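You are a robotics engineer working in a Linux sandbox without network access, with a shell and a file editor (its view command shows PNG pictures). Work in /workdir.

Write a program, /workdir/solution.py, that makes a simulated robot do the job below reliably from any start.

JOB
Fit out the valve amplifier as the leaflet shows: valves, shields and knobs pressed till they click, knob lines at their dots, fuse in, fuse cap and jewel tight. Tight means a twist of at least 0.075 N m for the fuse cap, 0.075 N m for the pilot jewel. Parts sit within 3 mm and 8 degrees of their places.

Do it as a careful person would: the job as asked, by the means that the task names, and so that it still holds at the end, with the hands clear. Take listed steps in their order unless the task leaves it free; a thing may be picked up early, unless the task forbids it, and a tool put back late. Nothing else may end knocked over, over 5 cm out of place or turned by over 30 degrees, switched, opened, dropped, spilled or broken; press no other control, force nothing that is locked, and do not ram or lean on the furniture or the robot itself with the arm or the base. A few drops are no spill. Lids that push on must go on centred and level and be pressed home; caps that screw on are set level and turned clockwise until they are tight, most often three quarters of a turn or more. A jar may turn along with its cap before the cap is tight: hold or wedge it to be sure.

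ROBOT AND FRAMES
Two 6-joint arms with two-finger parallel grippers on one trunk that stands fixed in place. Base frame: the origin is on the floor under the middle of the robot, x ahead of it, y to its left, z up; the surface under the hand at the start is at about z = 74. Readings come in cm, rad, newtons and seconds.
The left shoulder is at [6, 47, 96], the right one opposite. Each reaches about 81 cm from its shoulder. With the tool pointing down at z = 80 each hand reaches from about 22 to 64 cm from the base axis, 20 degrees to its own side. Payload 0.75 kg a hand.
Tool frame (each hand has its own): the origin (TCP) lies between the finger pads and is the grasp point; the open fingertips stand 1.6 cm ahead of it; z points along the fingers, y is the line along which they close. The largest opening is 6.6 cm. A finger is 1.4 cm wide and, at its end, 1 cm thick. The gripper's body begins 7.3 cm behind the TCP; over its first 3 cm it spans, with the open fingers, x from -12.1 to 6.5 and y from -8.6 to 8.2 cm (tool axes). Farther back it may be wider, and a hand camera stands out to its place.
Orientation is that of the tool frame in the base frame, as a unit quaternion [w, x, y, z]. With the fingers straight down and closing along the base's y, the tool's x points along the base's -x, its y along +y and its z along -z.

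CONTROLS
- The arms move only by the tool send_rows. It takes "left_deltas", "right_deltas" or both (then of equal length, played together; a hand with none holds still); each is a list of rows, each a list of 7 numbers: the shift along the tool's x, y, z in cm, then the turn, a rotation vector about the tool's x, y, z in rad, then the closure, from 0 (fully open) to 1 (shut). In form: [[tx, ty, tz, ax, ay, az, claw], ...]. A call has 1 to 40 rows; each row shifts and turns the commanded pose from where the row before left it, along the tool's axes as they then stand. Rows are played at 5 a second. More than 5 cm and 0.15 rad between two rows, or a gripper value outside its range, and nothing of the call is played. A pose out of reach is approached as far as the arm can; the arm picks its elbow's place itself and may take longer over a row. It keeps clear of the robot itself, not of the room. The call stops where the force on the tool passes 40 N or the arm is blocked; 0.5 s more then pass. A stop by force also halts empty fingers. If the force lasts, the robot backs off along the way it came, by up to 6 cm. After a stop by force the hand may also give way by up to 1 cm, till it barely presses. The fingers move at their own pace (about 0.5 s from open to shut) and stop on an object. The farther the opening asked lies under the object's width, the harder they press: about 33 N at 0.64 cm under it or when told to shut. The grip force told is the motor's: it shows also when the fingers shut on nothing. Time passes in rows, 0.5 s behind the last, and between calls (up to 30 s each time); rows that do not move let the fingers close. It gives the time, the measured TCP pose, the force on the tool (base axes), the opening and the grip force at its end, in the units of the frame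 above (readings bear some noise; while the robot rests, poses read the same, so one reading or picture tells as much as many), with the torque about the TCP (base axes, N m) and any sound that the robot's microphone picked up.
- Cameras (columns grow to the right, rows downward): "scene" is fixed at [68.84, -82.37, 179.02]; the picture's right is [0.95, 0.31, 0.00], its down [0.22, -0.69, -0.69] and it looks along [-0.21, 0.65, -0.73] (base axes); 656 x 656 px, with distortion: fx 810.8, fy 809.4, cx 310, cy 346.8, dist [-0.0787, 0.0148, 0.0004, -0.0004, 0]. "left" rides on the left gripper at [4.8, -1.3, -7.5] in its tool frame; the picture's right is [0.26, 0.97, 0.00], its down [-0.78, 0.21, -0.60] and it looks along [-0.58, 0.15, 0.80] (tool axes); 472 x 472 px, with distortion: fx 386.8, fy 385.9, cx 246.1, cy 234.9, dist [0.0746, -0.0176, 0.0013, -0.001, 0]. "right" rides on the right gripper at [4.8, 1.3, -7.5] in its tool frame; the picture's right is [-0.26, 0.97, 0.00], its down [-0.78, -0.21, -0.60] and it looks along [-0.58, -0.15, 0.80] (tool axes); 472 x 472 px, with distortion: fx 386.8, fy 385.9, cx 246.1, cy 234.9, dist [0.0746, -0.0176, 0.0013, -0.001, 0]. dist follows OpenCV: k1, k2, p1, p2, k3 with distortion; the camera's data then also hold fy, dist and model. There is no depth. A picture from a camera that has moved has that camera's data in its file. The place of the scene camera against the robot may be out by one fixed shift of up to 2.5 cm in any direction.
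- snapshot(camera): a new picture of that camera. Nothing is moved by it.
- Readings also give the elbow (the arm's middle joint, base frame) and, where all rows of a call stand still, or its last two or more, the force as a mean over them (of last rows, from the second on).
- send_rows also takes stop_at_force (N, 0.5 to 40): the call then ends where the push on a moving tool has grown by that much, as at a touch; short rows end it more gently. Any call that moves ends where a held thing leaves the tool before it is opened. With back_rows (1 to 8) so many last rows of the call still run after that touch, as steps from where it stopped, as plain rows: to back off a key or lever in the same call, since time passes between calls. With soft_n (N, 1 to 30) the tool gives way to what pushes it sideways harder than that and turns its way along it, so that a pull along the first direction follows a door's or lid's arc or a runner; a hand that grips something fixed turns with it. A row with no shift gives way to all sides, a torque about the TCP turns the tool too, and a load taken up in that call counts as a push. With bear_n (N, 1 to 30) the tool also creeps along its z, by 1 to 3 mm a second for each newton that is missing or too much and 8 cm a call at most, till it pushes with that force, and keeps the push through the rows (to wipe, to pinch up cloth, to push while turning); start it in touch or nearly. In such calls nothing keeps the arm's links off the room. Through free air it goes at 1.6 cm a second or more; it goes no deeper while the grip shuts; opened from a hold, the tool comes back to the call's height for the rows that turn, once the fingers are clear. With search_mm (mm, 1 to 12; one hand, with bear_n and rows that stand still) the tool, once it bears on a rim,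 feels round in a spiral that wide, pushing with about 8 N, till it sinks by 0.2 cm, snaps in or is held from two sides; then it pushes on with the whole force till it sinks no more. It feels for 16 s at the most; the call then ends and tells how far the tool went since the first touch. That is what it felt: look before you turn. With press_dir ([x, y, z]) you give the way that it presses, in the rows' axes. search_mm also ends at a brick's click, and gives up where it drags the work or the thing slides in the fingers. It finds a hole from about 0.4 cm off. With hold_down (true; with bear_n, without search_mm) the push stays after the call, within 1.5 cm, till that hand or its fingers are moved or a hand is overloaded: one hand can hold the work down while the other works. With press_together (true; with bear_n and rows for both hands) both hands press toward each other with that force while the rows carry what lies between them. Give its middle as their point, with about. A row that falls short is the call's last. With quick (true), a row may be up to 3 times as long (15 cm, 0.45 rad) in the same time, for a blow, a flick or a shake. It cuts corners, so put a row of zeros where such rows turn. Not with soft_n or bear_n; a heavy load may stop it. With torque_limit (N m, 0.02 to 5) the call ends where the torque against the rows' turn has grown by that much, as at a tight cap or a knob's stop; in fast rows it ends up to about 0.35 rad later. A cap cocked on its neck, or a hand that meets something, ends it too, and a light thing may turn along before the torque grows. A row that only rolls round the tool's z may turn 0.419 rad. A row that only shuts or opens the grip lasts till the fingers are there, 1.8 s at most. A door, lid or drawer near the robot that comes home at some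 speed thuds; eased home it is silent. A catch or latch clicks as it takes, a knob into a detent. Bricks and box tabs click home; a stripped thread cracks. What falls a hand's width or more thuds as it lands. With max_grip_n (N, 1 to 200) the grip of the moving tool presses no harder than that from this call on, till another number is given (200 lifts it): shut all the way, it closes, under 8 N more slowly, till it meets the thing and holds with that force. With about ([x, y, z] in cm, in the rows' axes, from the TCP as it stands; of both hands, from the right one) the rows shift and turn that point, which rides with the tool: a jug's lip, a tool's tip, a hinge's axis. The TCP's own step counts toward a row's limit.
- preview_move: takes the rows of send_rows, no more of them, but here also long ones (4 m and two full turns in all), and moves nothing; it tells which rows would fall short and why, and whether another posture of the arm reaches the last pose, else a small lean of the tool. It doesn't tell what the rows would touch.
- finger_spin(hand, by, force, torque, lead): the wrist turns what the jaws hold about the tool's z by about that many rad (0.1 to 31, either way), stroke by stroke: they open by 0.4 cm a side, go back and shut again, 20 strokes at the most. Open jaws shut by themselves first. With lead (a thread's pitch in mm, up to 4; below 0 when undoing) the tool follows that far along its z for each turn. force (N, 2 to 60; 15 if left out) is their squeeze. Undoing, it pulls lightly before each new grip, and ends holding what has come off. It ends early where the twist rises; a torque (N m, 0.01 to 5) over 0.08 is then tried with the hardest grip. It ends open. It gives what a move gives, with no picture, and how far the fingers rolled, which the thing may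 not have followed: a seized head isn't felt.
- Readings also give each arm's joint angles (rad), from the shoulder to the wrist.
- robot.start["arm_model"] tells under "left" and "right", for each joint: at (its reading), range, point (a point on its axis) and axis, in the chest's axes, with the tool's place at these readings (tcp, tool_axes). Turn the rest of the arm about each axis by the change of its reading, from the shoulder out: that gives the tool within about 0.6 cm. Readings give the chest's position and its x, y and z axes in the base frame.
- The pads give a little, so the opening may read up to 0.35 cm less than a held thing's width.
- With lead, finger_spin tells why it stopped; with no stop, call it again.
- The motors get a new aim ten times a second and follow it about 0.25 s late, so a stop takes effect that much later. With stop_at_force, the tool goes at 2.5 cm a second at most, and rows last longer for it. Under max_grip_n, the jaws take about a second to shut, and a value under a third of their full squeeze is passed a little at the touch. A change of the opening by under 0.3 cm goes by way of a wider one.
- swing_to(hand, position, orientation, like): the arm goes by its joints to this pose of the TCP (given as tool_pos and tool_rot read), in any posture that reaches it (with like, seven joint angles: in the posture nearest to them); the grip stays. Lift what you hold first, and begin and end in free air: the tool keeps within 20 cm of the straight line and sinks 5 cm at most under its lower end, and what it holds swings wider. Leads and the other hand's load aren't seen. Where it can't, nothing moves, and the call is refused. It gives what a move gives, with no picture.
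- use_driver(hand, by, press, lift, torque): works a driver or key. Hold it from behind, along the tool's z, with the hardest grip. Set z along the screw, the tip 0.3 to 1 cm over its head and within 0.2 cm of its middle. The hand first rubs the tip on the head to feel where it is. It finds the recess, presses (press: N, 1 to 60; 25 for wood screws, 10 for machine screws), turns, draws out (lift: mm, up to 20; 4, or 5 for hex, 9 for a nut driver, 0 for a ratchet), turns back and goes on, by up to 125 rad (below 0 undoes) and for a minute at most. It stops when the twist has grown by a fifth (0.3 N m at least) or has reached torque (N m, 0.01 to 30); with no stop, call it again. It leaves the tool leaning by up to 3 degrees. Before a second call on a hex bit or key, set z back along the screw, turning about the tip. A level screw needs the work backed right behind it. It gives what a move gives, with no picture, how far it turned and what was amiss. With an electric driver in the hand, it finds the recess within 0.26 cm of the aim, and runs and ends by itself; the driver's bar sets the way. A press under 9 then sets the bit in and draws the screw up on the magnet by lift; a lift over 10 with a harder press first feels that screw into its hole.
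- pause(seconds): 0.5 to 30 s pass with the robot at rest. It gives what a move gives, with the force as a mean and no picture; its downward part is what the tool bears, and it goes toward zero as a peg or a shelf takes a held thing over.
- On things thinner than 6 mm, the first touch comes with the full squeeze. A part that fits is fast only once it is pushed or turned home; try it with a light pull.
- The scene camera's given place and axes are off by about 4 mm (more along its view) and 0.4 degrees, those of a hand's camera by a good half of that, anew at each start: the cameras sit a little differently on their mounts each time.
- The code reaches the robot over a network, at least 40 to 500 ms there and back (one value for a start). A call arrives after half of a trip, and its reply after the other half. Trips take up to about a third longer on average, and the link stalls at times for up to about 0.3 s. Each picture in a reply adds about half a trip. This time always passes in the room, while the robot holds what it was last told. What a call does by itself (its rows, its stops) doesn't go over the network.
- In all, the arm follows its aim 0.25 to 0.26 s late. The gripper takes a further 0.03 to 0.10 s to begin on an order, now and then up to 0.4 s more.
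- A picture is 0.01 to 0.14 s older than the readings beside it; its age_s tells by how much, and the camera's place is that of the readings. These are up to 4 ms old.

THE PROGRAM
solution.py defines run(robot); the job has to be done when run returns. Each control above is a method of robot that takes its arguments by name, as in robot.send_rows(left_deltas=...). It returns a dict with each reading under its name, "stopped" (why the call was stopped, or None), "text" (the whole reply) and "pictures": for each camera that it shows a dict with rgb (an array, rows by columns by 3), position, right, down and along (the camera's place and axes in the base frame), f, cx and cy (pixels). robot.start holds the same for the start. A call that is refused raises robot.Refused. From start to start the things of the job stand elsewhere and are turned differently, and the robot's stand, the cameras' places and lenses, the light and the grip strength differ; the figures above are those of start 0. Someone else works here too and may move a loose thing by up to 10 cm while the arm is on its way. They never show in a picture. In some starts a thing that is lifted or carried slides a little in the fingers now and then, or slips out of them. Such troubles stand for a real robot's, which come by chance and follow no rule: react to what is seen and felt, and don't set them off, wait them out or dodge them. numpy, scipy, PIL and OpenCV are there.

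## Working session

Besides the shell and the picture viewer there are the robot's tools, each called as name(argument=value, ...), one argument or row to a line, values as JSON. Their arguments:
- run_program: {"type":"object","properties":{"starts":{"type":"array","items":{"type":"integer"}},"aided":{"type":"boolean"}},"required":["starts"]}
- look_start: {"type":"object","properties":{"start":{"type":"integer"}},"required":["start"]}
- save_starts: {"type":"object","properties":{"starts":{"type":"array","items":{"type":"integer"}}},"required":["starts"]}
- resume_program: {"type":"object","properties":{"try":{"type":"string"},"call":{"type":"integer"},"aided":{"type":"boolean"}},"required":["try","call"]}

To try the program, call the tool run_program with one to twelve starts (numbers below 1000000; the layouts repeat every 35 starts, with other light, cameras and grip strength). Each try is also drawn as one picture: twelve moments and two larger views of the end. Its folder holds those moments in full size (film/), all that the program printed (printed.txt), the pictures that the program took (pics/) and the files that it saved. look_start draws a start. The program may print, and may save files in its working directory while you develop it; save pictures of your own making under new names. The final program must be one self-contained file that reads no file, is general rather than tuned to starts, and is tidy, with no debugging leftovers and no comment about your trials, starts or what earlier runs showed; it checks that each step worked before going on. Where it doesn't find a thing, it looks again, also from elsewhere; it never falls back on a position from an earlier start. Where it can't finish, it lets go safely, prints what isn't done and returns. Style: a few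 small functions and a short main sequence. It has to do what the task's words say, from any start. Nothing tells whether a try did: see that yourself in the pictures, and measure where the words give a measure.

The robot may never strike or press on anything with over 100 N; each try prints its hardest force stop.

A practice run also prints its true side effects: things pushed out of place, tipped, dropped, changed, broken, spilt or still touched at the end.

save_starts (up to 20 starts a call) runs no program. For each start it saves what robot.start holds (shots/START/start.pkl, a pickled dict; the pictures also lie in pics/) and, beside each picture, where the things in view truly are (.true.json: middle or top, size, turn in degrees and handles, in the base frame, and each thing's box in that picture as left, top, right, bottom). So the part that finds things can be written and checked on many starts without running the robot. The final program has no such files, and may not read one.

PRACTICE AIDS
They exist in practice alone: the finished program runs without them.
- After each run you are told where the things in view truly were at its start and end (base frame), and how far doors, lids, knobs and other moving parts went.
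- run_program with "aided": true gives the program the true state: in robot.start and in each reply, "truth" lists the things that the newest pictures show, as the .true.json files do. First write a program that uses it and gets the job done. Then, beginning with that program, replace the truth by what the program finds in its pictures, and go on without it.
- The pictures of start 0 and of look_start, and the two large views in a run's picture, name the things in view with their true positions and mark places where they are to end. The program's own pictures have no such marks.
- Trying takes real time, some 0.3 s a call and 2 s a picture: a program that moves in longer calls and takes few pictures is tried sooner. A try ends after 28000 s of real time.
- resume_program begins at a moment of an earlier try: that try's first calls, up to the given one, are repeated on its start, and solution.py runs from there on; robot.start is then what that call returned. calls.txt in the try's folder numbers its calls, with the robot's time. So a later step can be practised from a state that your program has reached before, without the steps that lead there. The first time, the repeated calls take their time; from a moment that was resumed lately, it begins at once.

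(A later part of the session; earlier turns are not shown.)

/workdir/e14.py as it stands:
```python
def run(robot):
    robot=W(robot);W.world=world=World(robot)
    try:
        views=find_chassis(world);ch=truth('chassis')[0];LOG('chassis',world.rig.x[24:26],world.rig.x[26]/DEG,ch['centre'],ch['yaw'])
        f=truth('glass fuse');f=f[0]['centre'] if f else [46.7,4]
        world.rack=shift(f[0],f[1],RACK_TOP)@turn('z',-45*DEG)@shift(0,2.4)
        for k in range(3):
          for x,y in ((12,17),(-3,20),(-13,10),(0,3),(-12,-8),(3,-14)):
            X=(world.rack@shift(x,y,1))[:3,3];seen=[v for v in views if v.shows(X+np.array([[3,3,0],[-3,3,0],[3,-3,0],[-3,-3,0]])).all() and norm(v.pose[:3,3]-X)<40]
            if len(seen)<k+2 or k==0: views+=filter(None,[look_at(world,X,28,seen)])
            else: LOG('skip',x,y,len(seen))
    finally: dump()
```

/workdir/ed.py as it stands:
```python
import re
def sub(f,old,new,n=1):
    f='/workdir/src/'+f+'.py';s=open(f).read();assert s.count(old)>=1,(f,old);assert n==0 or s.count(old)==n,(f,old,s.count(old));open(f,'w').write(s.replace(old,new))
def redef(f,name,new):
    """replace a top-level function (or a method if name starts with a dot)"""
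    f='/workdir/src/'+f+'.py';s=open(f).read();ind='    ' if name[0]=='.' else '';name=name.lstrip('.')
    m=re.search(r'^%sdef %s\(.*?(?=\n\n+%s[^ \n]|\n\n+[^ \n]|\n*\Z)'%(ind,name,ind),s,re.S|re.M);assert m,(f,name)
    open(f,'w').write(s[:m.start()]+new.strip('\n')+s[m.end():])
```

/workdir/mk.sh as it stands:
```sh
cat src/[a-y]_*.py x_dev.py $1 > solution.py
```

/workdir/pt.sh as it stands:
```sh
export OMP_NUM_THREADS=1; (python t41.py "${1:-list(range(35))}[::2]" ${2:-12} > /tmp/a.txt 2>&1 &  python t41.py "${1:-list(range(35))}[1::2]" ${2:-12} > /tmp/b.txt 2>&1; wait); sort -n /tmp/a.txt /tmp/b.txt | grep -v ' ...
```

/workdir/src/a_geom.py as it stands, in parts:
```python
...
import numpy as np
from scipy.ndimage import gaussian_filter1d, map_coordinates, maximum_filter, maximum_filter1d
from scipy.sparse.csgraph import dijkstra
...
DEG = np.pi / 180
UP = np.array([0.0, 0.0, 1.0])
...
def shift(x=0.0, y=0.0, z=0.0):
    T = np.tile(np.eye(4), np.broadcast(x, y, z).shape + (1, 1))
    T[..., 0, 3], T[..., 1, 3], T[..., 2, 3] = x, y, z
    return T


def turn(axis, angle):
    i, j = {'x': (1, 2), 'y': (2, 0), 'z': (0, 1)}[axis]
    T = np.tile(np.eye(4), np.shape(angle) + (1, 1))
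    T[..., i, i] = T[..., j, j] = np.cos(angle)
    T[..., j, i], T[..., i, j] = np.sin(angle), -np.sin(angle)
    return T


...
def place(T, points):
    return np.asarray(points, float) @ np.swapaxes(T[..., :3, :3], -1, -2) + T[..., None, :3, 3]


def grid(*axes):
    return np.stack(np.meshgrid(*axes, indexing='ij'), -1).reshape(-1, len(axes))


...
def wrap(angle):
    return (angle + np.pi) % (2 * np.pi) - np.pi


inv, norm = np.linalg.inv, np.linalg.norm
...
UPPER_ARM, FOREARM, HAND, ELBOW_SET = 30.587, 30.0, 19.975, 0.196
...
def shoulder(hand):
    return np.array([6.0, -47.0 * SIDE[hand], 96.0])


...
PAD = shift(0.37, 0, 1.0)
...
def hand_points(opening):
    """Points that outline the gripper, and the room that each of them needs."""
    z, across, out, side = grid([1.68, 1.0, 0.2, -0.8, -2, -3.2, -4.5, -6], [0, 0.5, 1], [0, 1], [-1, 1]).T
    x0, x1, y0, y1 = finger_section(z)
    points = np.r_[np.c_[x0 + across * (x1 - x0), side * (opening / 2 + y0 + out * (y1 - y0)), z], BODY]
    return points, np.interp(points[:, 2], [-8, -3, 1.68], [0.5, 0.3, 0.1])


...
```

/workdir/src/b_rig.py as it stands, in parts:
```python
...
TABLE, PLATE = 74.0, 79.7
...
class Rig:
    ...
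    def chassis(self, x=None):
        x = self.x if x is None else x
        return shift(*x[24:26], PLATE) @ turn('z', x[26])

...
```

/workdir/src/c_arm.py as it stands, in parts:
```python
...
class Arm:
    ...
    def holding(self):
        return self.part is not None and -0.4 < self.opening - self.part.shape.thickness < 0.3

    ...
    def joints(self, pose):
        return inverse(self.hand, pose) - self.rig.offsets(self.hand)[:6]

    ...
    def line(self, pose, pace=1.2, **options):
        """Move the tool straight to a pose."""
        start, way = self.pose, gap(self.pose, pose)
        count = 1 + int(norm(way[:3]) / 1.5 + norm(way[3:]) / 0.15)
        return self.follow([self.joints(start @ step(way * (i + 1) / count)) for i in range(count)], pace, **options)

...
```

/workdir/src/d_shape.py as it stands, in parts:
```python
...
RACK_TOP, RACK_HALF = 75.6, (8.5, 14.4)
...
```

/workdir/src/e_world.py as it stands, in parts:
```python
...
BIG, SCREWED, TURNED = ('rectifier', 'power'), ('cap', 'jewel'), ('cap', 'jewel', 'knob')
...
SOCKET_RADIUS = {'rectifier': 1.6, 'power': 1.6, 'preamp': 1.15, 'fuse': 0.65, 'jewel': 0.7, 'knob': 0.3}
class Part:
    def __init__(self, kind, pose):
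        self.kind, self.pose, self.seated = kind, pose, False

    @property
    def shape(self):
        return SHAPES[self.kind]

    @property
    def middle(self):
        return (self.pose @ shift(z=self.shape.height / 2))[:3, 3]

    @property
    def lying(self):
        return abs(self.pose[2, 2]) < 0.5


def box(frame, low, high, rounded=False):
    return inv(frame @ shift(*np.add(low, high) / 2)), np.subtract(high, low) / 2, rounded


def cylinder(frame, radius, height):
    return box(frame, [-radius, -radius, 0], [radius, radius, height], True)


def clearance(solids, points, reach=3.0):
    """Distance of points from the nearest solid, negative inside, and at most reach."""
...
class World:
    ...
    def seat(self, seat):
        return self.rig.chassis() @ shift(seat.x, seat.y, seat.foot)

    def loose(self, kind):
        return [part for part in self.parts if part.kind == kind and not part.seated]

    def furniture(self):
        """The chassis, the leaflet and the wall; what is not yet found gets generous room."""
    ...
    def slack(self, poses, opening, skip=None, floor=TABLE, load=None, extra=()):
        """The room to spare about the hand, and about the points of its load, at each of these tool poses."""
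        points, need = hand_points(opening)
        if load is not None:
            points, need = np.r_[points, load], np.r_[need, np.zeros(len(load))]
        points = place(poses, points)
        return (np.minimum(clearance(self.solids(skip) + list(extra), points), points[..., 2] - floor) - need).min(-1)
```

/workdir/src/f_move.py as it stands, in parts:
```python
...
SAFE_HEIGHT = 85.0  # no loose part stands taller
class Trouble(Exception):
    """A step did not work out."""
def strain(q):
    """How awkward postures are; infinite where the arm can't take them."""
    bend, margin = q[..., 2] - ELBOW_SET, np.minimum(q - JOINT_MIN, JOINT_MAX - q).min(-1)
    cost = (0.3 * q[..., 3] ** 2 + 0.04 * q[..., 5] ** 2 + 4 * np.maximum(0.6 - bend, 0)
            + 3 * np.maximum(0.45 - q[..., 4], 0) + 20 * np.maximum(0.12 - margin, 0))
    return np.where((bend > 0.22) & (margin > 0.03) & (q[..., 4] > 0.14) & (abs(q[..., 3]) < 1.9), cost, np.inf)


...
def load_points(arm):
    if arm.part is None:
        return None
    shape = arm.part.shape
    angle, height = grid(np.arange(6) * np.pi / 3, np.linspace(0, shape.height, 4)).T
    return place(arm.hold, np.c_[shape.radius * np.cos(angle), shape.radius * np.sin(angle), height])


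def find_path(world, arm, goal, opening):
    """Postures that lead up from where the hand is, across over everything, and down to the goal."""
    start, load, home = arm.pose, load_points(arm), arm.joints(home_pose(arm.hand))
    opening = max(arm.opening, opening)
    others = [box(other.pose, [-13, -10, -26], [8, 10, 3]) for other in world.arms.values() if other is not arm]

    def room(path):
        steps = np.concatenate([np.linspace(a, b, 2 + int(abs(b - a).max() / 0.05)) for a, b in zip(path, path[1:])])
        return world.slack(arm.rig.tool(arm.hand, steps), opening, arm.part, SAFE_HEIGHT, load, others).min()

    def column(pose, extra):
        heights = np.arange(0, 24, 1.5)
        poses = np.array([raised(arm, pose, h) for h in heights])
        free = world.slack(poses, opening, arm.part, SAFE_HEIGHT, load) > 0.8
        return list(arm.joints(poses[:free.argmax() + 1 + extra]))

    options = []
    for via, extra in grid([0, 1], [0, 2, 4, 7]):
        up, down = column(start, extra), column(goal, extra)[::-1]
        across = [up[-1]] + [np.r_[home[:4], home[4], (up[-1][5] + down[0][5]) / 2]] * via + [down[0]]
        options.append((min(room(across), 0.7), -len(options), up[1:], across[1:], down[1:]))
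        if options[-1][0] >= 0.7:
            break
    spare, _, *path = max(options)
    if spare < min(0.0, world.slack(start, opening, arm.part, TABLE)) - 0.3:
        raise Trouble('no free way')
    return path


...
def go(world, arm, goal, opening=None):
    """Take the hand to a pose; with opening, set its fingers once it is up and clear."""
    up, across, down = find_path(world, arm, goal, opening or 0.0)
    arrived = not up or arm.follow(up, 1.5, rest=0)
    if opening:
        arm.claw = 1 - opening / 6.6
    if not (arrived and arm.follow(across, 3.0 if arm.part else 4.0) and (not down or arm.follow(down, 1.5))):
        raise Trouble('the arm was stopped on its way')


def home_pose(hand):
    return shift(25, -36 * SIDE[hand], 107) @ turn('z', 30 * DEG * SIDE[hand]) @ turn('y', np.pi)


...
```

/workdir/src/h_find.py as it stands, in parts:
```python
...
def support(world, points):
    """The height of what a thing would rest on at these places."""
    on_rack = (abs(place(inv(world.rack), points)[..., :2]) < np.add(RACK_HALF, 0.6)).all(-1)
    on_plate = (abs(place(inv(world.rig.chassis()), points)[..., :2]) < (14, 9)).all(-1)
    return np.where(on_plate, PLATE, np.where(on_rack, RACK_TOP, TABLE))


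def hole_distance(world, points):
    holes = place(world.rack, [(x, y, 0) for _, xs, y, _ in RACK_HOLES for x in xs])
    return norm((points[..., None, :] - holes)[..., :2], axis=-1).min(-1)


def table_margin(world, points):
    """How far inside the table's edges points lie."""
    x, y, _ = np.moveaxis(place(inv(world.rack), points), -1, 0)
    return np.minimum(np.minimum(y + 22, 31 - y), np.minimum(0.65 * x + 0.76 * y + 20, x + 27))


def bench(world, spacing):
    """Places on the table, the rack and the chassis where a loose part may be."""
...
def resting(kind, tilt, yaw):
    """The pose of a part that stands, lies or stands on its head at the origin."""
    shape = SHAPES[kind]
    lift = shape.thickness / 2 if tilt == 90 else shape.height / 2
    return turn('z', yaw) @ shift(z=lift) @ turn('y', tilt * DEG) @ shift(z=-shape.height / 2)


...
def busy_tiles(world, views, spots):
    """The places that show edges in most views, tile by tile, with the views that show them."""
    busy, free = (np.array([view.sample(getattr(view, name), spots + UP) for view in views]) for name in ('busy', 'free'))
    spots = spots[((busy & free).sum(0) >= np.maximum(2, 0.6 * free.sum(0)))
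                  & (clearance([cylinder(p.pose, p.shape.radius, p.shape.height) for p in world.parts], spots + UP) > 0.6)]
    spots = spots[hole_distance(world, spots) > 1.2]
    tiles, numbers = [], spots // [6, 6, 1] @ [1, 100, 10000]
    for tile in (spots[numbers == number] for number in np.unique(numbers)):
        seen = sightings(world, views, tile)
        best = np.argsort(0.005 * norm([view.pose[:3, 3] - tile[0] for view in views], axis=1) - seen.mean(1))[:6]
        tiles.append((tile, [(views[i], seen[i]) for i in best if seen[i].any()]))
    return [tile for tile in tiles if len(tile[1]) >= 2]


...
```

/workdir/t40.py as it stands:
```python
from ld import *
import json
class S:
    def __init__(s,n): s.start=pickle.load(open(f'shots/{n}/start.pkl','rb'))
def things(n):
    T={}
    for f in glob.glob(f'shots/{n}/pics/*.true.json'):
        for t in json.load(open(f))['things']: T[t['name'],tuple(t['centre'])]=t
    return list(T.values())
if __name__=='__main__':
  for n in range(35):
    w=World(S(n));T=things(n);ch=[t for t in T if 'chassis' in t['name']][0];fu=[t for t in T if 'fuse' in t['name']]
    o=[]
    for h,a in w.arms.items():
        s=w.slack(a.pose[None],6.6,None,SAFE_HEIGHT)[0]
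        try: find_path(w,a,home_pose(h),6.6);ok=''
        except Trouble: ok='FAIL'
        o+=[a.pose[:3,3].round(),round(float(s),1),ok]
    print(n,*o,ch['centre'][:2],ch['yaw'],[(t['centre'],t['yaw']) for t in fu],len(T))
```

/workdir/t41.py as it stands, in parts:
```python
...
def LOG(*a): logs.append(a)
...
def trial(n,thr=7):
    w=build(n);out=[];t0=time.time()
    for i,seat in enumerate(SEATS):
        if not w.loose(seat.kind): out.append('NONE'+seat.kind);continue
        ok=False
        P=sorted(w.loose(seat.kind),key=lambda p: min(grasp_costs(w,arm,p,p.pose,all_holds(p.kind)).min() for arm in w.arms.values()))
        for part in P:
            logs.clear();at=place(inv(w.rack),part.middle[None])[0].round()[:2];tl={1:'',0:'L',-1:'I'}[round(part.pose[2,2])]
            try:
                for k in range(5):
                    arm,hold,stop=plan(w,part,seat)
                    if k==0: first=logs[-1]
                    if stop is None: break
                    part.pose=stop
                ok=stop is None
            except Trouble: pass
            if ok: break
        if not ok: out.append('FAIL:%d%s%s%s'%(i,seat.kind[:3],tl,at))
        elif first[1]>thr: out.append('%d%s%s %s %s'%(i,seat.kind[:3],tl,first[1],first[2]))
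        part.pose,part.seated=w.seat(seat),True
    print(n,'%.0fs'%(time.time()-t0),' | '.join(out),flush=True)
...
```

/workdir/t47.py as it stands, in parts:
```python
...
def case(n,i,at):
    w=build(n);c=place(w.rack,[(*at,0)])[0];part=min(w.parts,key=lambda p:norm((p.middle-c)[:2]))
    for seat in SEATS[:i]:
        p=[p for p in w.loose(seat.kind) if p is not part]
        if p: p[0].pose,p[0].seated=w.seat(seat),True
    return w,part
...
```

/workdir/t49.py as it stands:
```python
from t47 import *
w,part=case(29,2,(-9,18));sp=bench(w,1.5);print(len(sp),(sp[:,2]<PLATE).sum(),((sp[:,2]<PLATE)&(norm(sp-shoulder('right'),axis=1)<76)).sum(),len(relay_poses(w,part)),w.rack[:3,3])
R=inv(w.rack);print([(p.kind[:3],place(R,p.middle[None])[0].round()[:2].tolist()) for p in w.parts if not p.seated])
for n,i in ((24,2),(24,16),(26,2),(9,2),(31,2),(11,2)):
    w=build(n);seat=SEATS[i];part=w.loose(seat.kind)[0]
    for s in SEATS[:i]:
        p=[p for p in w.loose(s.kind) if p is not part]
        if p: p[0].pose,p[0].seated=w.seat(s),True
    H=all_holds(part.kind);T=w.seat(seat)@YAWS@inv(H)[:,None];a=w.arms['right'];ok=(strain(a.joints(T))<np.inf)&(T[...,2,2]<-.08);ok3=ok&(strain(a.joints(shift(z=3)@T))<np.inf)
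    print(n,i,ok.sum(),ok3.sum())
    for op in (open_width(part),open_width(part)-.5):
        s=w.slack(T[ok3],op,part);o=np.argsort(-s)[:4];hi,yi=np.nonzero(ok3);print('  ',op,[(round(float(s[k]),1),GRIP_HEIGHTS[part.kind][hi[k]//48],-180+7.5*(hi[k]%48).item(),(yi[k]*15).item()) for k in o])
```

```bash
cd /workdir && export OMP_NUM_THREADS=1 && cp -r src src_bak1 && cat > src/i_plan.py <<'E'


# ---------------------------------------------------------------- choosing grasps

GRIP_HEIGHTS = {'rectifier': (2.2, 3.8, 4.8, 6.0, 7.4), 'power': (2.2, 4.2, 5.2, 6.1), 'preamp': (3.0, 3.9),
                'shield': (3.4, 4.4, 5.3), 'fuse': (2.65,), 'cap': (1.25,), 'jewel': (0.9,), 'knob': (1.15,)}
SLANTS, ANGLES = np.arange(-180, 180, 7.5) * DEG, np.arange(0, 360, 15) * DEG
YAWS = turn('z', ANGLES)
STROKE, BACK, LIFT = 60 * DEG, 4.5, 2.0
SQUAT = ('knob',)  # these fall onto their feet when let go leaning


def open_width(part, seated=False):
    return part.shape.thickness + (1.5 if part.kind in TURNED else 0.5 if seated and part.kind in BIG else 1.0)


def all_holds(kind):
    """A part's pose in the tool frame, for each way to hold it across its axis."""
    height, slant = grid(GRIP_HEIGHTS[kind], SLANTS).T
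    return PAD @ turn('y', slant - np.pi) @ shift(z=-height)


def approaches(world, part, pose, holds):
    """Tool poses for each hold at each yaw about the part's axis, and how unwelcome they are.

    A lying part may be met a little too high, to spare the fingertips, or askew: the fingers swing it into line."""
    tools = pose @ YAWS @ inv(holds)[:, None]
    if abs(pose[2, 2]) > 0.5:
        return tools, np.zeros(tools.shape[:2])
    tips, skews = hand_points(open_width(part))[0][:36], np.array([0, -22, 22][:3 if pose is part.pose else 1]) * DEG
    lowest = (tools[..., 2, :3] @ tips.T + tools[..., 2, 3:]).min(-1)
    rise = np.clip(support(world, pose[None, :3, 3]) + 0.2 - lowest, 0, 0.35)
    pads = shift(*np.moveaxis((tools @ PAD)[..., :3, 3], -1, 0))
    return (np.hstack([shift(z=rise) @ pads @ turn('z', skew) @ inv(pads) @ tools for skew in skews]),
            np.hstack([3 * rise + 5 * abs(skew) for skew in skews]))


def grasp_costs(world, arm, part, pose, holds, exact=True, seated=False):
    """The cost of each approach to a part at a pose; exact minds all obstacles rather than the table alone."""
    (tools, cost), opening = approaches(world, part, pose, holds), open_width(part, seated)
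    tilt = np.arccos(np.clip(-tools[..., 2, 2], -1, 1))
    cost += np.where(tilt < 85 * DEG, (2.0 if seated else 1.0) * tilt ** 2, np.inf)
    for height in (0.0, LIFT + seated * (5.0 if part.kind == 'shield' else 0.5)):
        cost[cost < np.inf] += strain(arm.joints(shift(z=height) @ tools[cost < np.inf])) / 2
    (points, need), able = hand_points(opening), cost < np.inf
    tools = tools[able]
    room = (tools[:, 2, :3] @ points.T + tools[:, 2, 3:] - TABLE - need).min(-1)
    room[room < 0] = -9

    def room_on(way, room):
        for height, back in way:
            poses, room = shift(z=height) @ tools[room > -0.3] @ shift(z=-back), room.copy()
            room[room > -0.3] = np.minimum(room[room > -0.3], world.slack(poses, opening, part))
        return room

    if exact:
        room = room_on([(0, 0), (0, 2), (0, BACK), (LIFT, 0)], room)
        upward = room_on([(4.5, 0), (8, 0), (4, BACK)], room)
        room = np.maximum(upward, room_on([(LIFT, 2), (LIFT, 5), (0, 9)], np.where(upward < 0.3, room - 0.1, -9)))
    cost[able] += np.where(room > -0.3, 5 * np.maximum(0.6 - room, 0) ** 2 + 25 * np.maximum(-room, 0), np.inf)
    if seated and part.kind in SCREWED:
        cost = maximum_filter1d(cost, 5, mode='wrap')
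    height = (inv(holds) @ PAD)[:, None, 2, 3]
    return cost + seated * 0.08 * height + 1.5 * (part.kind in BIG) * (height < 3)


def relay_poses(world, part):
    """Free places, some way apart, where a part could be stood or laid between two grasps."""
    spots, solids, poses = bench(world, 1.0), world.solids(part), []
    away = norm(spots - shoulder('right'), axis=1)
    spots, away = (v[(spots[:, 2] < PLATE) & (away < 80)] for v in (spots, away))
    for tilt, yaw in [(0, 0)] + [(90, yaw) for yaw in np.arange(0, 360, 30) * DEG]:
        rest = resting(part.kind, tilt, yaw)
        axis = spots[:, None] + place(rest, np.linspace([0, 0, 0], [0, 0, part.shape.height], 4)) * [1, 1, 0]
        rim = (axis[:, :, None] + 2.0 * YAWS[::4, :3, 0]).reshape(len(spots), -1, 3)
        room = np.minimum(clearance(solids[:6] + solids[7:], axis + UP, 6.0).min(1) - part.shape.radius,
                          table_margin(world, axis).min(1) - 1)
        room[(support(world, rim) != spots[:, 2:]).any(1) | (hole_distance(world, axis).min(1) < 2.4)] = -9
        for _ in range(12 if tilt == 0 else 5):
            best = np.where(room > 1.0, room - 0.1 * np.maximum(away - 62, 0), -9).argmax()
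            if room[best] > 1.0:
                poses.append(shift(*spots[best]) @ rest)
            room[norm(spots - spots[best], axis=1) < 5] = -9
    return poses


def cheapest_route(world, part, stops):
    """Cost and first leg (arm, hold, next stop) of the best chain of grasps from the first stop to the second."""
    holds, arms, known = all_holds(part.kind), list(world.arms.values()), set()
    takes = np.array([[grasp_costs(world, arm, part, pose, holds, False, i == 1).min(-1) for arm in arms]
                      for i, pose in enumerate(stops)])
    may_lean = np.array([part.kind in SQUAT and i > 1 and pose[2, 2] > 0.5 for i, pose in enumerate(stops)])
    while True:
        puts = np.where(may_lean[:, None, None], np.minimum(takes, minimum_filter1d(takes, 9, mode='wrap') + 1), takes)
        legs = (takes[:, None] + puts).reshape(len(stops), len(stops), -1)
        total, after = dijkstra(legs.min(-1).T + 2.5, indices=1, return_predecessors=True)
        if total[0] == np.inf:
            return np.inf, None, None, None
        route = [0]
        while route[-1] != 1:
            route.append(after[route[-1]])
        ways = [divmod(legs[a, b].argmin(), len(holds)) for a, b in zip(route, route[1:])]
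        unsure = {(stop, hand) for i, (hand, _) in enumerate(ways) for stop in route[i:i + 2]} - known
        if not unsure:
            LOG('route',round(total[0],1),'>'.join('%s%d/%.1f%s'%(arms[h].hand[0],round(-180+7.5*(w%48)),GRIP_HEIGHTS[part.kind][w//48],'L'*int(abs(stops[b][2,2])<.5)) for (h,w),b in zip(ways,route[1:])))  #DBG
            return total[0], arms[ways[0][0]], holds[ways[0][1]], None if route[1] == 1 else stops[route[1]]
        for stop, hand in unsure:
            takes[stop, hand] = grasp_costs(world, arms[hand], part, stops[stop], holds, True, stop == 1).min(-1)
        known |= unsure


def plan(world, part, seat):
    """The cost of getting a part to a seat, and the arm, the hold and the goal (None: the seat) of its next move."""
    route = cheapest_route(world, part, [part.pose, world.seat(seat)])
    if route[0] > 7:
        route = cheapest_route(world, part, [part.pose, world.seat(seat)] + relay_poses(world, part))
    return route


def best_grasp(world, arm, part, pose, hold, seated=False, liking=0.0):
    """The tool's pose, in the frame of a part at a pose, that suits the hand best."""
    cost = grasp_costs(world, arm, part, pose, hold[None], True, seated)[0] + liking
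    if cost.min() == np.inf:
        raise Trouble(f'the hand finds no room at the {part.kind}')
    return inv(pose) @ approaches(world, part, pose, hold[None])[0][0, cost.argmin()]
E
sed -i 's/maximum_filter, maximum_filter1d$/maximum_filter, maximum_filter1d, minimum_filter1d/' src/a_geom.py
python - <<'E'
s=open('t41.py').read()
s=s.replace("""                    arm,hold,stop=plan(w,part,seat)
""","""                    c,arm,hold,stop=plan(w,part,seat)
                    if c==np.inf: raise Trouble()
""")
open('t41.py','w').write(s)
E
time sh pt.sh 'list(range(35))' 12
```

```text
Still running in the background as job /tmp/bash_jobs.1000/e999ba0407af (pid 7917).
```

```bash
cd /workdir && sort -n /tmp/a.txt /tmp/b.txt | cut -c1-420; grep -h "^\[.*pic" runs/0[12]*/log.txt | wc -l; ls runs | awk -F_ '{print $1}' | uniq -c | tr '\n' ' '
```

```text
0 59s 
1 40s 16knoL 13.6 r-82/1.1L>r-52/1.1
2 33s 
3 57s 
4 38s 
5 47s 0recL 13.3 l-98/3.8L>l-68/7.4
6 40s 
7 45s FAIL:0recL[ 9. 21.]
8 36s 
9 55s 
10 58s 
11 45s 2pow 13.1 l60/6.1L>r68/6.1 | FAIL:16knoI[ -4. -18.]
12 38s 
13 47s 
14 31s FAIL:0recL[ 6. 22.] | 15knoL 13.7 l-112/1.1L>r-45/1.1 | FAIL:16knoI[ 12. -13.]
15 64s 0recL 12.4 l120/3.8L>l52/7.4
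16 55s 0recL 20.0 l-105/3.8L>r-45/6.0
17 52s 
18 44s 
19 41s 
20 26s 2powL 14.4 l135/5.2L>r-52/6.1 | FAIL:16knoI[  5. -19.]
21 47s 
22 48s 
23 56s 2powL 12.1 l-120/4.2L>r-52/6.1
24 49s 2pow 19.8 l38/6.1>r68/6.1 | NONEpreamp
26 36s 
28 34s FAIL:0rec[14. 22.] | FAIL:16knoI[-12. -15.]
492
      1 003       1 004       1 005       1 006       2 007       4 008       1 009       1 010       1 011       1 012       1 013       1 014       1 015       1 016       1 017       1 018       1 019       1 020       2 021       2 022       8 023       2 024       1 025       1 026       1 027       1 028       1 029       1 030       3 031       5 032      12 033      12 034       1 035       1 mock 
```

```bash
cd /workdir && export OMP_NUM_THREADS=1 && sleep 200; sort -n /tmp/a.txt /tmp/b.txt | tail -10 | cut -c1-300; cat > t50.py <<'E'
from t47 import *
for n,i,at in [(7,0,(9,21)),(14,0,(6,22)),(28,0,(14,22)),(16,0,(10,22)),(12,0,(6,21))]:
    w,part=case(n,i,at);arm=w.arms['left'];H=all_holds(part.kind);T,c=approaches(w,part,part.pose,H);op=open_width(part)
    ok=(T[...,2,2]<-.08);ok[ok]=strain(arm.joints(T[ok]))<np.inf;ok2=ok.copy();ok2[ok]=strain(arm.joints(shift(z=2)@T[ok]))<np.inf
    pts,need=hand_points(op);fl=(T[...,2,:3]@pts.T+T[...,2,3:]-TABLE-need).min(-1);ok3=ok2&(fl>=0)
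    print(n,ok.sum(),ok2.sum(),ok3.sum(),place(inv(w.rack),part.middle[None]).round(1),place(inv(w.rack),w.leaflet[None,:3,3]).round(1))
    if not ok3.any(): continue
    TT=T[ok3];hi,yi=np.nonzero(ok3);S=np.array([w.slack(shift(z=h)@TT@shift(z=-b),op,part) for h,b in [(0,0),(0,2),(0,BACK),(2,0),(4.5,0),(8,0),(4,BACK),(2,2),(2,5),(0,9)]]).T
    for k in np.argsort(-S[:,:4].min(1))[:3]:
        P=place(TT[k],pts);who=np.array([(clearance([s],P)-need).min() for s in w.solids(part)]);j=(clearance(w.solids(part),P)-need).argmin()
        print('   h',GRIP_HEIGHTS[part.kind][hi[k]//48],round(SLANTS[hi[k]%48]/DEG),yi[k]%24*15,'skew',yi[k]//24,'tilt %.0f'%(np.arccos(-TT[k,2,2])/DEG),S[k].round(1),'solid',who.argmin(),pts[j].round(1))
E
python t50.py
```

```text
25 34s FAIL:16knoI[  7. -18.]
26 36s 
27 27s FAIL:16knoI[  1. -19.]
28 34s FAIL:0rec[14. 22.] | FAIL:16knoI[-12. -15.]
29 55s 2powL 14.6 l-105/4.2L>l-52/6.1>r45/6.1
30 43s 
31 42s 0recL 12.2 l-120/4.8L>r-52/7.4
32 52s 
33 54s 16knoL 14.4 l-112/1.1L>r-45/1.1
34 55s 
7 170 165 0 [[ 9.3 21.3 -0.1]] [[18.  10.3 -1.6]]
14 568 566 28 [[ 6.5 21.5 -0.3]] [[19.  10.1 -1.6]]
   h 2.2 -112 165 skew 1 tilt 27 [-1.   0.2  1.2  0.3  1.8  2.5  2.5  1.2  1.8  2. ] solid 32 [-10.1  -0.9  -9.5]
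   h 3.8 -112 165 skew 1 tilt 27 [-1.1 -0.1  1.7 -0.3  1.7  1.7  2.5  1.5  2.5  2.5] solid 32 [-12.1   0.9  -9.5]
   h 2.2 -120 165 skew 1 tilt 33 [-1.2 -0.6  0.1 -0.9  0.8  2.5  2.   0.3  1.   0.8] solid 31 [-4.  -2.6 -9.5]
28 2 2 2 [[13.8 22.1  3.1]] [[18.6  8.5 -1.6]]
   h 7.4 60 330 skew 0 tilt 60 [-1.2 -0.8 -0.3 -1.2 -0.8 -0.1  0.2 -0.6  0.1  1. ] solid 5 [-2.5  7.7 -7.3]
   h 7.4 -60 150 skew 0 tilt 60 [-1.2 -0.7 -1.5 -1.2 -0.9 -0.5  0.3 -0.7 -0.8 -1.5] solid 5 [ 2.8 -7.7 -7.3]
16 551 547 228 [[10.  22.   0.1]] [[20.8 12.4 -1.6]]
   h 3.8 -105 150 skew 2 tilt 33 [-0.1 -0.2  1.8  0.4  0.9  0.9  1.8  1.3  1.9  2.3] solid 30 [-12.1  -2.6 -11. ]
   h 2.2 -90 150 skew 2 tilt 30 [ 0.1 -0.  -0.2  0.1  0.1  0.1 -0.2 -0.1 -0.2 -0.4] solid 5 [ 6.5  0.9 -9.2]
   h 3.8 120 0 skew 1 tilt 30 [-0.  -0.  -0.2  0.6  0.7  0.8  2.1  0.8  2.2  2.5] solid 5 [-12.1   2.6  -9.5]
12 458 457 83 [[ 6.  21.2 -0.1]] [[19.4 10.1 -1.6]]
   h 2.2 -90 150 skew 0 tilt 30 [0.1 1.7 2.1 1.7 1.9 2.1 2.2 1.8 2.2 2.4] solid 34 [-8.  -2.6 -9.5]
   h 3.8 -90 150 skew 0 tilt 30 [0.1 0.6 0.6 0.5 0.5 0.5 0.6 0.6 0.6 0.8] solid 5 [ 6.5  2.6 -7.8]
   h 4.8 -90 150 skew 2 tilt 30 [0.1 1.1 1.3 0.6 0.6 0.6 1.6 1.1 1.7 2.2] solid 34 [-6.  -2.6 -9.5]
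```

```bash
cd /workdir && export OMP_NUM_THREADS=1 && cat > t51.py <<'E'
from t47 import *
w,part=case(28,0,(14,22));arm=w.arms['left'];op=open_width(part)
d=part.middle-shoulder('left');print(norm(d),np.arctan2(d[1],d[0])/DEG)
h,sl,yaw=grid([6,7.4,7.9],np.arange(30,90,3.75)*DEG,np.arange(280,390,3.75)*DEG).T
T=part.pose@turn('z',yaw)@inv(PAD@turn('y',sl-np.pi)@shift(z=-h));q=arm.joints(T);ok=strain(q)<np.inf
s=w.slack(T[ok],op,part)
for k in np.argsort(-s)[:14]: print(h[ok][k],round(sl[ok][k]/DEG),round(yaw[ok][k]/DEG),s[k].round(1),q[ok][k].round(2))
k=np.flatnonzero((h==7.4)&(abs(yaw/DEG-336.25)<1));print(np.c_[sl[k]/DEG,q[k]].round(2))
w,part=case(7,0,(9,21));arm=w.arms['left'];d=part.middle-shoulder('left');print(norm(d),np.arctan2(d[1],d[0])/DEG,np.arctan2(part.pose[1,2],part.pose[0,2])/DEG)
E
python t51.py
```

```text
78.30201583786499 -27.433503072695775
7.9 68 344 1.1 [ 0.54  1.18  0.79 -1.55  0.24  1.66]
7.4 68 344 1.0 [ 0.54  1.19  0.79 -1.58  0.24  1.68]
7.9 64 344 0.9 [ 0.54  1.18  0.74 -1.1   0.26  1.2 ]
7.4 68 340 0.5 [ 0.52  1.17  0.82 -1.72  0.16  1.79]
7.9 68 340 0.5 [ 0.52  1.16  0.82 -1.68  0.16  1.75]
7.9 64 340 0.3 [ 0.52  1.17  0.77 -1.01  0.18  1.08]
7.4 64 340 0.3 [ 0.52  1.18  0.77 -1.04  0.18  1.11]
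7.4 60 340 0.2 [ 0.52  1.19  0.7  -0.61  0.26  0.68]
7.9 60 340 0.2 [ 0.52  1.18  0.7  -0.6   0.26  0.66]
7.9 60 336 -0.4 [ 0.5   1.17  0.72 -0.34  0.22  0.38]
7.4 60 336 -0.4 [ 0.5   1.18  0.72 -0.35  0.21  0.39]
7.4 60 332 -0.9 [ 0.48  1.18  0.72  0.01  0.19 -0.01]
7.9 60 332 -0.9 [ 0.48  1.17  0.73  0.01  0.2  -0.01]
7.9 60 329 -1.4 [ 0.46  1.17  0.72  0.35  0.22 -0.39]
[[30.    0.49  1.32  0.2  -0.04  1.11  0.08]
 [33.75  0.49  1.33  0.2  -0.05  1.03  0.09]
 [37.5   0.49  1.34  0.2  -0.06  0.95  0.09]
 [41.25  0.49  1.35  0.2  -0.07  0.88  0.1 ]
 [45.    0.49  1.37  0.2  -0.08  0.8   0.11]
 [48.75  0.5   1.38  0.2  -0.09  0.72  0.12]
 [52.5   0.5   1.26  0.47 -0.14  0.5   0.17]
 [56.25  0.5   1.21  0.62 -0.21  0.34  0.24]
 [60.    0.5   1.18  0.72 -0.35  0.21  0.39]
 [63.75  0.5   1.17  0.79 -0.79  0.11  0.82]
 [67.5   0.5   1.17  0.84 -2.01  0.09  2.04]
 [71.25  0.5   1.17  0.87 -2.62  0.17  2.65]
 [75.    0.5   1.18  0.89 -2.81  0.26  2.84]
 [78.75  0.5   1.2   0.9  -2.89  0.35  2.92]
 [82.5   0.5   1.23  0.9  -2.93  0.44  2.96]
 [86.25  0.5   1.26  0.89 -2.96  0.52  2.99]]
74.87382998668373 -26.81472832958053 37.31248172897823
```

```bash
cd /workdir && export OMP_NUM_THREADS=1 && python - <<'E'
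from ed import *
import glob,re
for f in glob.glob('src/*.py')+['x_dev.py','ld.py','t41.py','t47.py','t49.py']:
    s=open(f).read();t=re.sub(r'\.seated\b','.seat',s)
    if t!=s: open(f,'w').write(t)
sub('e_world',"self.kind, self.pose, self.seat = kind, pose, False","self.kind, self.pose, self.seat, self.turned = kind, pose, None, 0.0")
redef('e_world','.solids','''
    def fixtures(self):
        return self.furniture() + [cylinder(self.rig.chassis() @ shift(x, y), SOCKET_RADIUS[kind], rim)
                                   for kind, x, y, rim, _ in SEATS if kind in SOCKET_RADIUS]

    def solids(self, skip=None):
        rack = [] if self.rack is None else [box(self.rack, [-RACK_HALF[0], -RACK_HALF[1], -2], [*RACK_HALF, 0])]
        return self.fixtures() + rack + [part.solid for part in self.parts if part is not skip and part.pose is not None]
''')
sub('e_world','''    @property
    def lying(self):
        return abs(self.pose[2, 2]) < 0.5
''','''    @property
    def lying(self):
        return abs(self.pose[2, 2]) < 0.5

    @property
    def solid(self):
        return cylinder(self.pose, self.shape.radius, self.shape.height)
''')
sub('h_find',"[cylinder(p.pose, p.shape.radius, p.shape.height) for p in world.parts], spots + UP)","[part.solid for part in world.parts], spots + UP)")
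sub('c_arm',"return self.part is not None and -0.4 < self.opening - self.part.shape.thickness < 0.3",
 "return self.part is not None and self.part.shape.thickness - 0.33 < self.opening < 2 * self.part.shape.radius + 0.3")
sub('f_move',"(margin > 0.03)","(margin > 0.015)")
redef('f_move','raised','''
def moved_by(arm, pose, way):
    """The pose shifted, and drawn toward the shoulder as far as the arm's length demands."""
    pose = shift(*way) @ pose
    wrist = pose[:3, 3] - HAND * pose[:3, 2] - shoulder(arm.hand)
    return shift(*wrist * min(0.0, 60.3 / norm(wrist) - 1)) @ pose
''')
redef('f_move','find_path','''
def way_out(world, arm, pose, opening):
    """Poses that lead straight from a pose to above everything: upward if there is room, else the roomiest way."""
    slant, bearing = (grid([25, 50, 70], np.arange(0, 360, 30)) * DEG).T
    load, options = load_points(arm), []
    for way in [UP, -pose[:3, 2], *(turn('z', bearing) @ turn('y', slant))[:, :3, 2]]:
        poses = np.array([moved_by(arm, pose, way * far) for far in np.arange(0, 36, 1.2)])
        clear = world.slack(poses, opening, arm.part, SAFE_HEIGHT, load) > 0.8
        poses = poses[:clear.argmax() + 1 if clear.any() else None]
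        room = np.minimum(world.slack(poses, opening, arm.part, TABLE, load), 0.4)
        worst = (room[1:].min(initial=0.4) + room.mean()) / 2
        options.append((worst - 0.15 * (1 - way[2]) - 9 * (not clear.any()), -len(options), poses))
        if options[0][0] > 0.35:
            break
    return max(options)[2]


def find_path(world, arm, goal, opening):
    """Postures that lead up from where the hand is, across over everything, and down to the goal."""
    load, home, wide = load_points(arm), arm.joints(home_pose(arm.hand)), max(arm.opening, opening)
    others = [box(other.pose, [-13, -10, -26], [8, 10, 3]) for other in world.arms.values() if other is not arm]
    ends = way_out(world, arm, arm.pose, arm.opening), way_out(world, arm, goal, opening)

    def room(path):
        steps = np.concatenate([np.linspace(a, b, 2 + int(abs(b - a).max() / 0.05)) for a, b in zip(path, path[1:])])
        return world.slack(arm.rig.tool(arm.hand, steps), wide, arm.part, SAFE_HEIGHT, load, others).min()

    options = []
    for via, extra in grid([0, 1], [0, 2, 4, 7]):
        up, down = (list(arm.joints(np.array([*poses, *(moved_by(arm, poses[-1], 1.5 * UP * (i + 1)) for i in range(extra))])))
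                    for poses in ends)
        across = [up[-1]] + [np.r_[home[:5], (up[-1][5] + down[-1][5]) / 2]] * via + [down[-1]]
        options.append((min(room(across), 0.7), -len(options), up[1:], across[1:], down[-2::-1]))
        if options[-1][0] >= 0.7:
            break
    spare, _, *path = max(options)
    if spare < min(0.0, world.slack(arm.pose, wide, arm.part, TABLE)) - 0.3:
        raise Trouble('no free way')
    return path
''')
sub('f_move',"find_path(world, arm, goal, opening or 0.0)","find_path(world, arm, goal, opening or arm.opening)")

sub('i_plan',"'rectifier': (2.2, 3.8, 4.8, 6.0, 7.4), 'power': (2.2, 4.2, 5.2, 6.1)","'rectifier': (2.2, 3.9, 5.0, 6.3, 7.6), 'power': (2.2, 4.2, 5.2, 6.2)")
sub('i_plan','''    A lying part may be met a little too high, to spare the fingertips, or askew: the fingers swing it into line."""
    tools = pose @ YAWS @ inv(holds)[:, None]
    if abs(pose[2, 2]) > 0.5:
        return tools, np.zeros(tools.shape[:2])
    tips, skews = hand_points(open_width(part))[0][:36], np.array([0, -22, 22][:3 if pose is part.pose else 1]) * DEG
''','''    A fallen part may be met a little too high, to spare the fingertips, or askew: the fingers swing it into line."""
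    tools = pose @ YAWS @ inv(holds)[:, None]
    if pose[2, 2] > 0.5:
        return tools, np.zeros(tools.shape[:2])
    tips = hand_points(open_width(part))[0][:36]
    skews = SKEWS if pose is part.pose and part.lying and part.kind in BIG else [0.0]
''')
sub('i_plan',"0, 0.35)","0, 0.35 - 0.25 * pose[2, 2])")
sub('i_plan',"YAWS = turn('z', ANGLES)","YAWS, SKEWS = turn('z', ANGLES), np.array([0, -20, 20, -40, 40]) * DEG")
sub('i_plan',"3 * rise + 5 * abs(skew)","3 * rise + 6 * abs(skew)")
sub('i_plan',"spots, solids, poses = bench(world, 1.0), world.solids(part), []","spots, poses = bench(world, 1.0), []\n    solids = world.furniture() + [other.solid for other in world.parts if other is not part]")
sub('i_plan',"clearance(solids[:6] + solids[7:], axis","clearance(solids, axis")
open('src/i_plan.py','a').write('''

def knob_hold(world, arm, part, seat):
    """The hold, and the liking for each yaw of it, that bring a standing knob to its seat with the line at the dot."""
    holds = all_holds(part.kind)
    liking = grasp_costs(world, arm, part, world.seat(seat), holds, True, True)[:, None]
    liking = (liking + 5 * abs(wrap(ANGLES - ANGLES[:, None]))).min(-1)
    best = (grasp_costs(world, arm, part, part.pose, holds) + liking).min(1).argmin()
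    return holds[best], liking[best]


def blocker(world, part, seat, cost):
    """A loose part that makes the way of another much dearer than it need be, if there is one."""
    bare, others = copy(world), [other for other in world.parts if other is not part and not other.seat]
    bare.parts = [other for other in world.parts if other not in others]
    grasp = min(((grasp_costs(bare, arm, part, part.pose, all_holds(part.kind)), arm) for arm in world.arms.values()),
                key=lambda pair: pair[0].min())[0]
    crowded = min(grasp_costs(world, arm, part, part.pose, all_holds(part.kind)).min() for arm in world.arms.values())
    if not crowded > grasp.min() + 4:
        return None
    tool = approaches(world, part, part.pose, all_holds(part.kind))[0].reshape(-1, 4, 4)[grasp.argmin()]
    points = place(shift(z=np.arange(4) * 2) @ tool, hand_points(open_width(part))[0])
    return min(others, key=lambda other: clearance([other.solid], points).min())
''')
E
python - <<'E'
s=open('/workdir/src/i_plan.py').read()
i=s.index('def blocker(')
s=s[:i]+'''def pick_costs(world, part):
    return np.array([grasp_costs(world, arm, part, part.pose, all_holds(part.kind)) for arm in world.arms.values()])


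def blocker(world, part):
    """The loose part that keeps the hands from a good grasp of another, if there is one."""
    bare, others = copy(world), [other for other in world.parts if other is not part and not other.seat]
    bare.parts = [other for other in world.parts if other not in others]
    costs = pick_costs(bare, part)
    if not pick_costs(world, part).min() > costs.min() + 4:
        return None
    _, hold, yaw = np.unravel_index(costs.argmin(), costs.shape)
    tool = approaches(world, part, part.pose, all_holds(part.kind))[0][hold, yaw]
    points = place(shift(z=np.arange(4) * 2) @ tool, hand_points(open_width(part))[0])
    return min(others, key=lambda other: clearance([other.solid], points).min())


def plan_aside(world, part, keep_clear):
    """The arm, the hold and the place for moving a part well away from a point."""
    stops = [pose for pose in relay_poses(world, part) if norm(pose[:3, 3] - keep_clear) > 20]
    holds, options = all_holds(part.kind), []
    for arm, takes in zip(world.arms.values(), pick_costs(world, part).min(-1)):
        for stop in [pose for pose in stops if (pose[2, 2] < 0.5) == part.lying][:8]:
            costs = takes + grasp_costs(world, arm, part, stop, holds).min(-1)
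            options.append((costs.min(), -len(options), arm, holds[costs.argmin()], stop))
    if min(options, default=[np.inf])[0] == np.inf:
        raise Trouble(f'the {part.kind} is in the way and cannot be moved')
    return min(options)[2:]
'''
open('/workdir/src/i_plan.py','w').write(s)
s=open('/workdir/t41.py').read()
s=s.replace("""            try:
                for k in range(5):""","""            try:
                for k in range(3):
                    b=blocker(w,part)
                    if b is None: break
                    a,h,b.pose=plan_aside(w,b,part.middle);out.append('%d move %s'%(i,b.kind))
                for k in range(5):""").replace("part.pose,part.seat=w.seat(seat),True","part.pose,part.seat=w.seat(seat),seat").replace("for i,seat in enumerate(SEATS):","for i,seat in enumerate(SEATS):\n        if i not in eval(os.environ.get('ONLY','range(17)')):\n            P=w.loose(seat.kind)\n            if P: p=max(P,key=lambda p:p.pose[2,2]-.001*norm(p.middle-shoulder('right')));p.pose,p.seat=w.seat(seat),seat\n            continue")
open('/workdir/t41.py','w').write(s)
E
cd /workdir; time ONLY='[0,1,2,15,16]' sh pt.sh '[7,14,28,16,12,11,20,25,27,24,29,5]' 10
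```

```text
5 33s 0recL 13.3 l-98/3.9L>l-68/7.6
7 40s 0 move power | 0recL 18.1 l135/3.9L>r-52/5.0
11 33s 1pow 10.1 l0/6.2>r60/5.2 | 2pow 13.0 l60/6.2L>r68/6.2 | 16knoI 18.1 l-135/1.1L>r45/1.1
12 22s 0recL 11.8 l-90/3.9L>r-52/5.0
14 78s 0 move power | 0recL 17.9 l128/3.9L>r-98/3.9L>r-45/3.9 | 15knoL 12.0 r-112/1.1L>r-38/1.1 | 16knoI 15.8 r142/1.1L>r-52/1.1
16 59s 0 move shield | 0 move power | 0recL 12.3 l-112/3.9L>l-60/7.6 | 2powL 11.2 l-98/4.2L>r-45/6.2
20 24s 0rec 11.4 r-45/7.6 | 2powL 14.4 l-90/2.2L>r-45/6.2 | 16knoI 15.2 r142/1.1L>r-45/1.1
24 36s 1pow 11.4 l0/5.2>r68/6.2 | 2pow 19.2 l45/4.2L>r68/6.2
25 39s 16knoI 15.5 l-135/1.1L>r45/1.1
27 38s 16knoI 15.6 r142/1.1L>r-60/1.1
28 43s 0 move power | 0rec 12.4 l68/7.6L>r52/3.9 | 16knoI 15.3 l142/1.1L>r-60/1.1
29 35s 2powL 10.3 l-105/4.2L>r45/6.2
real	4m38.096s
user	7m32.728s
sys	0m13.653s
```

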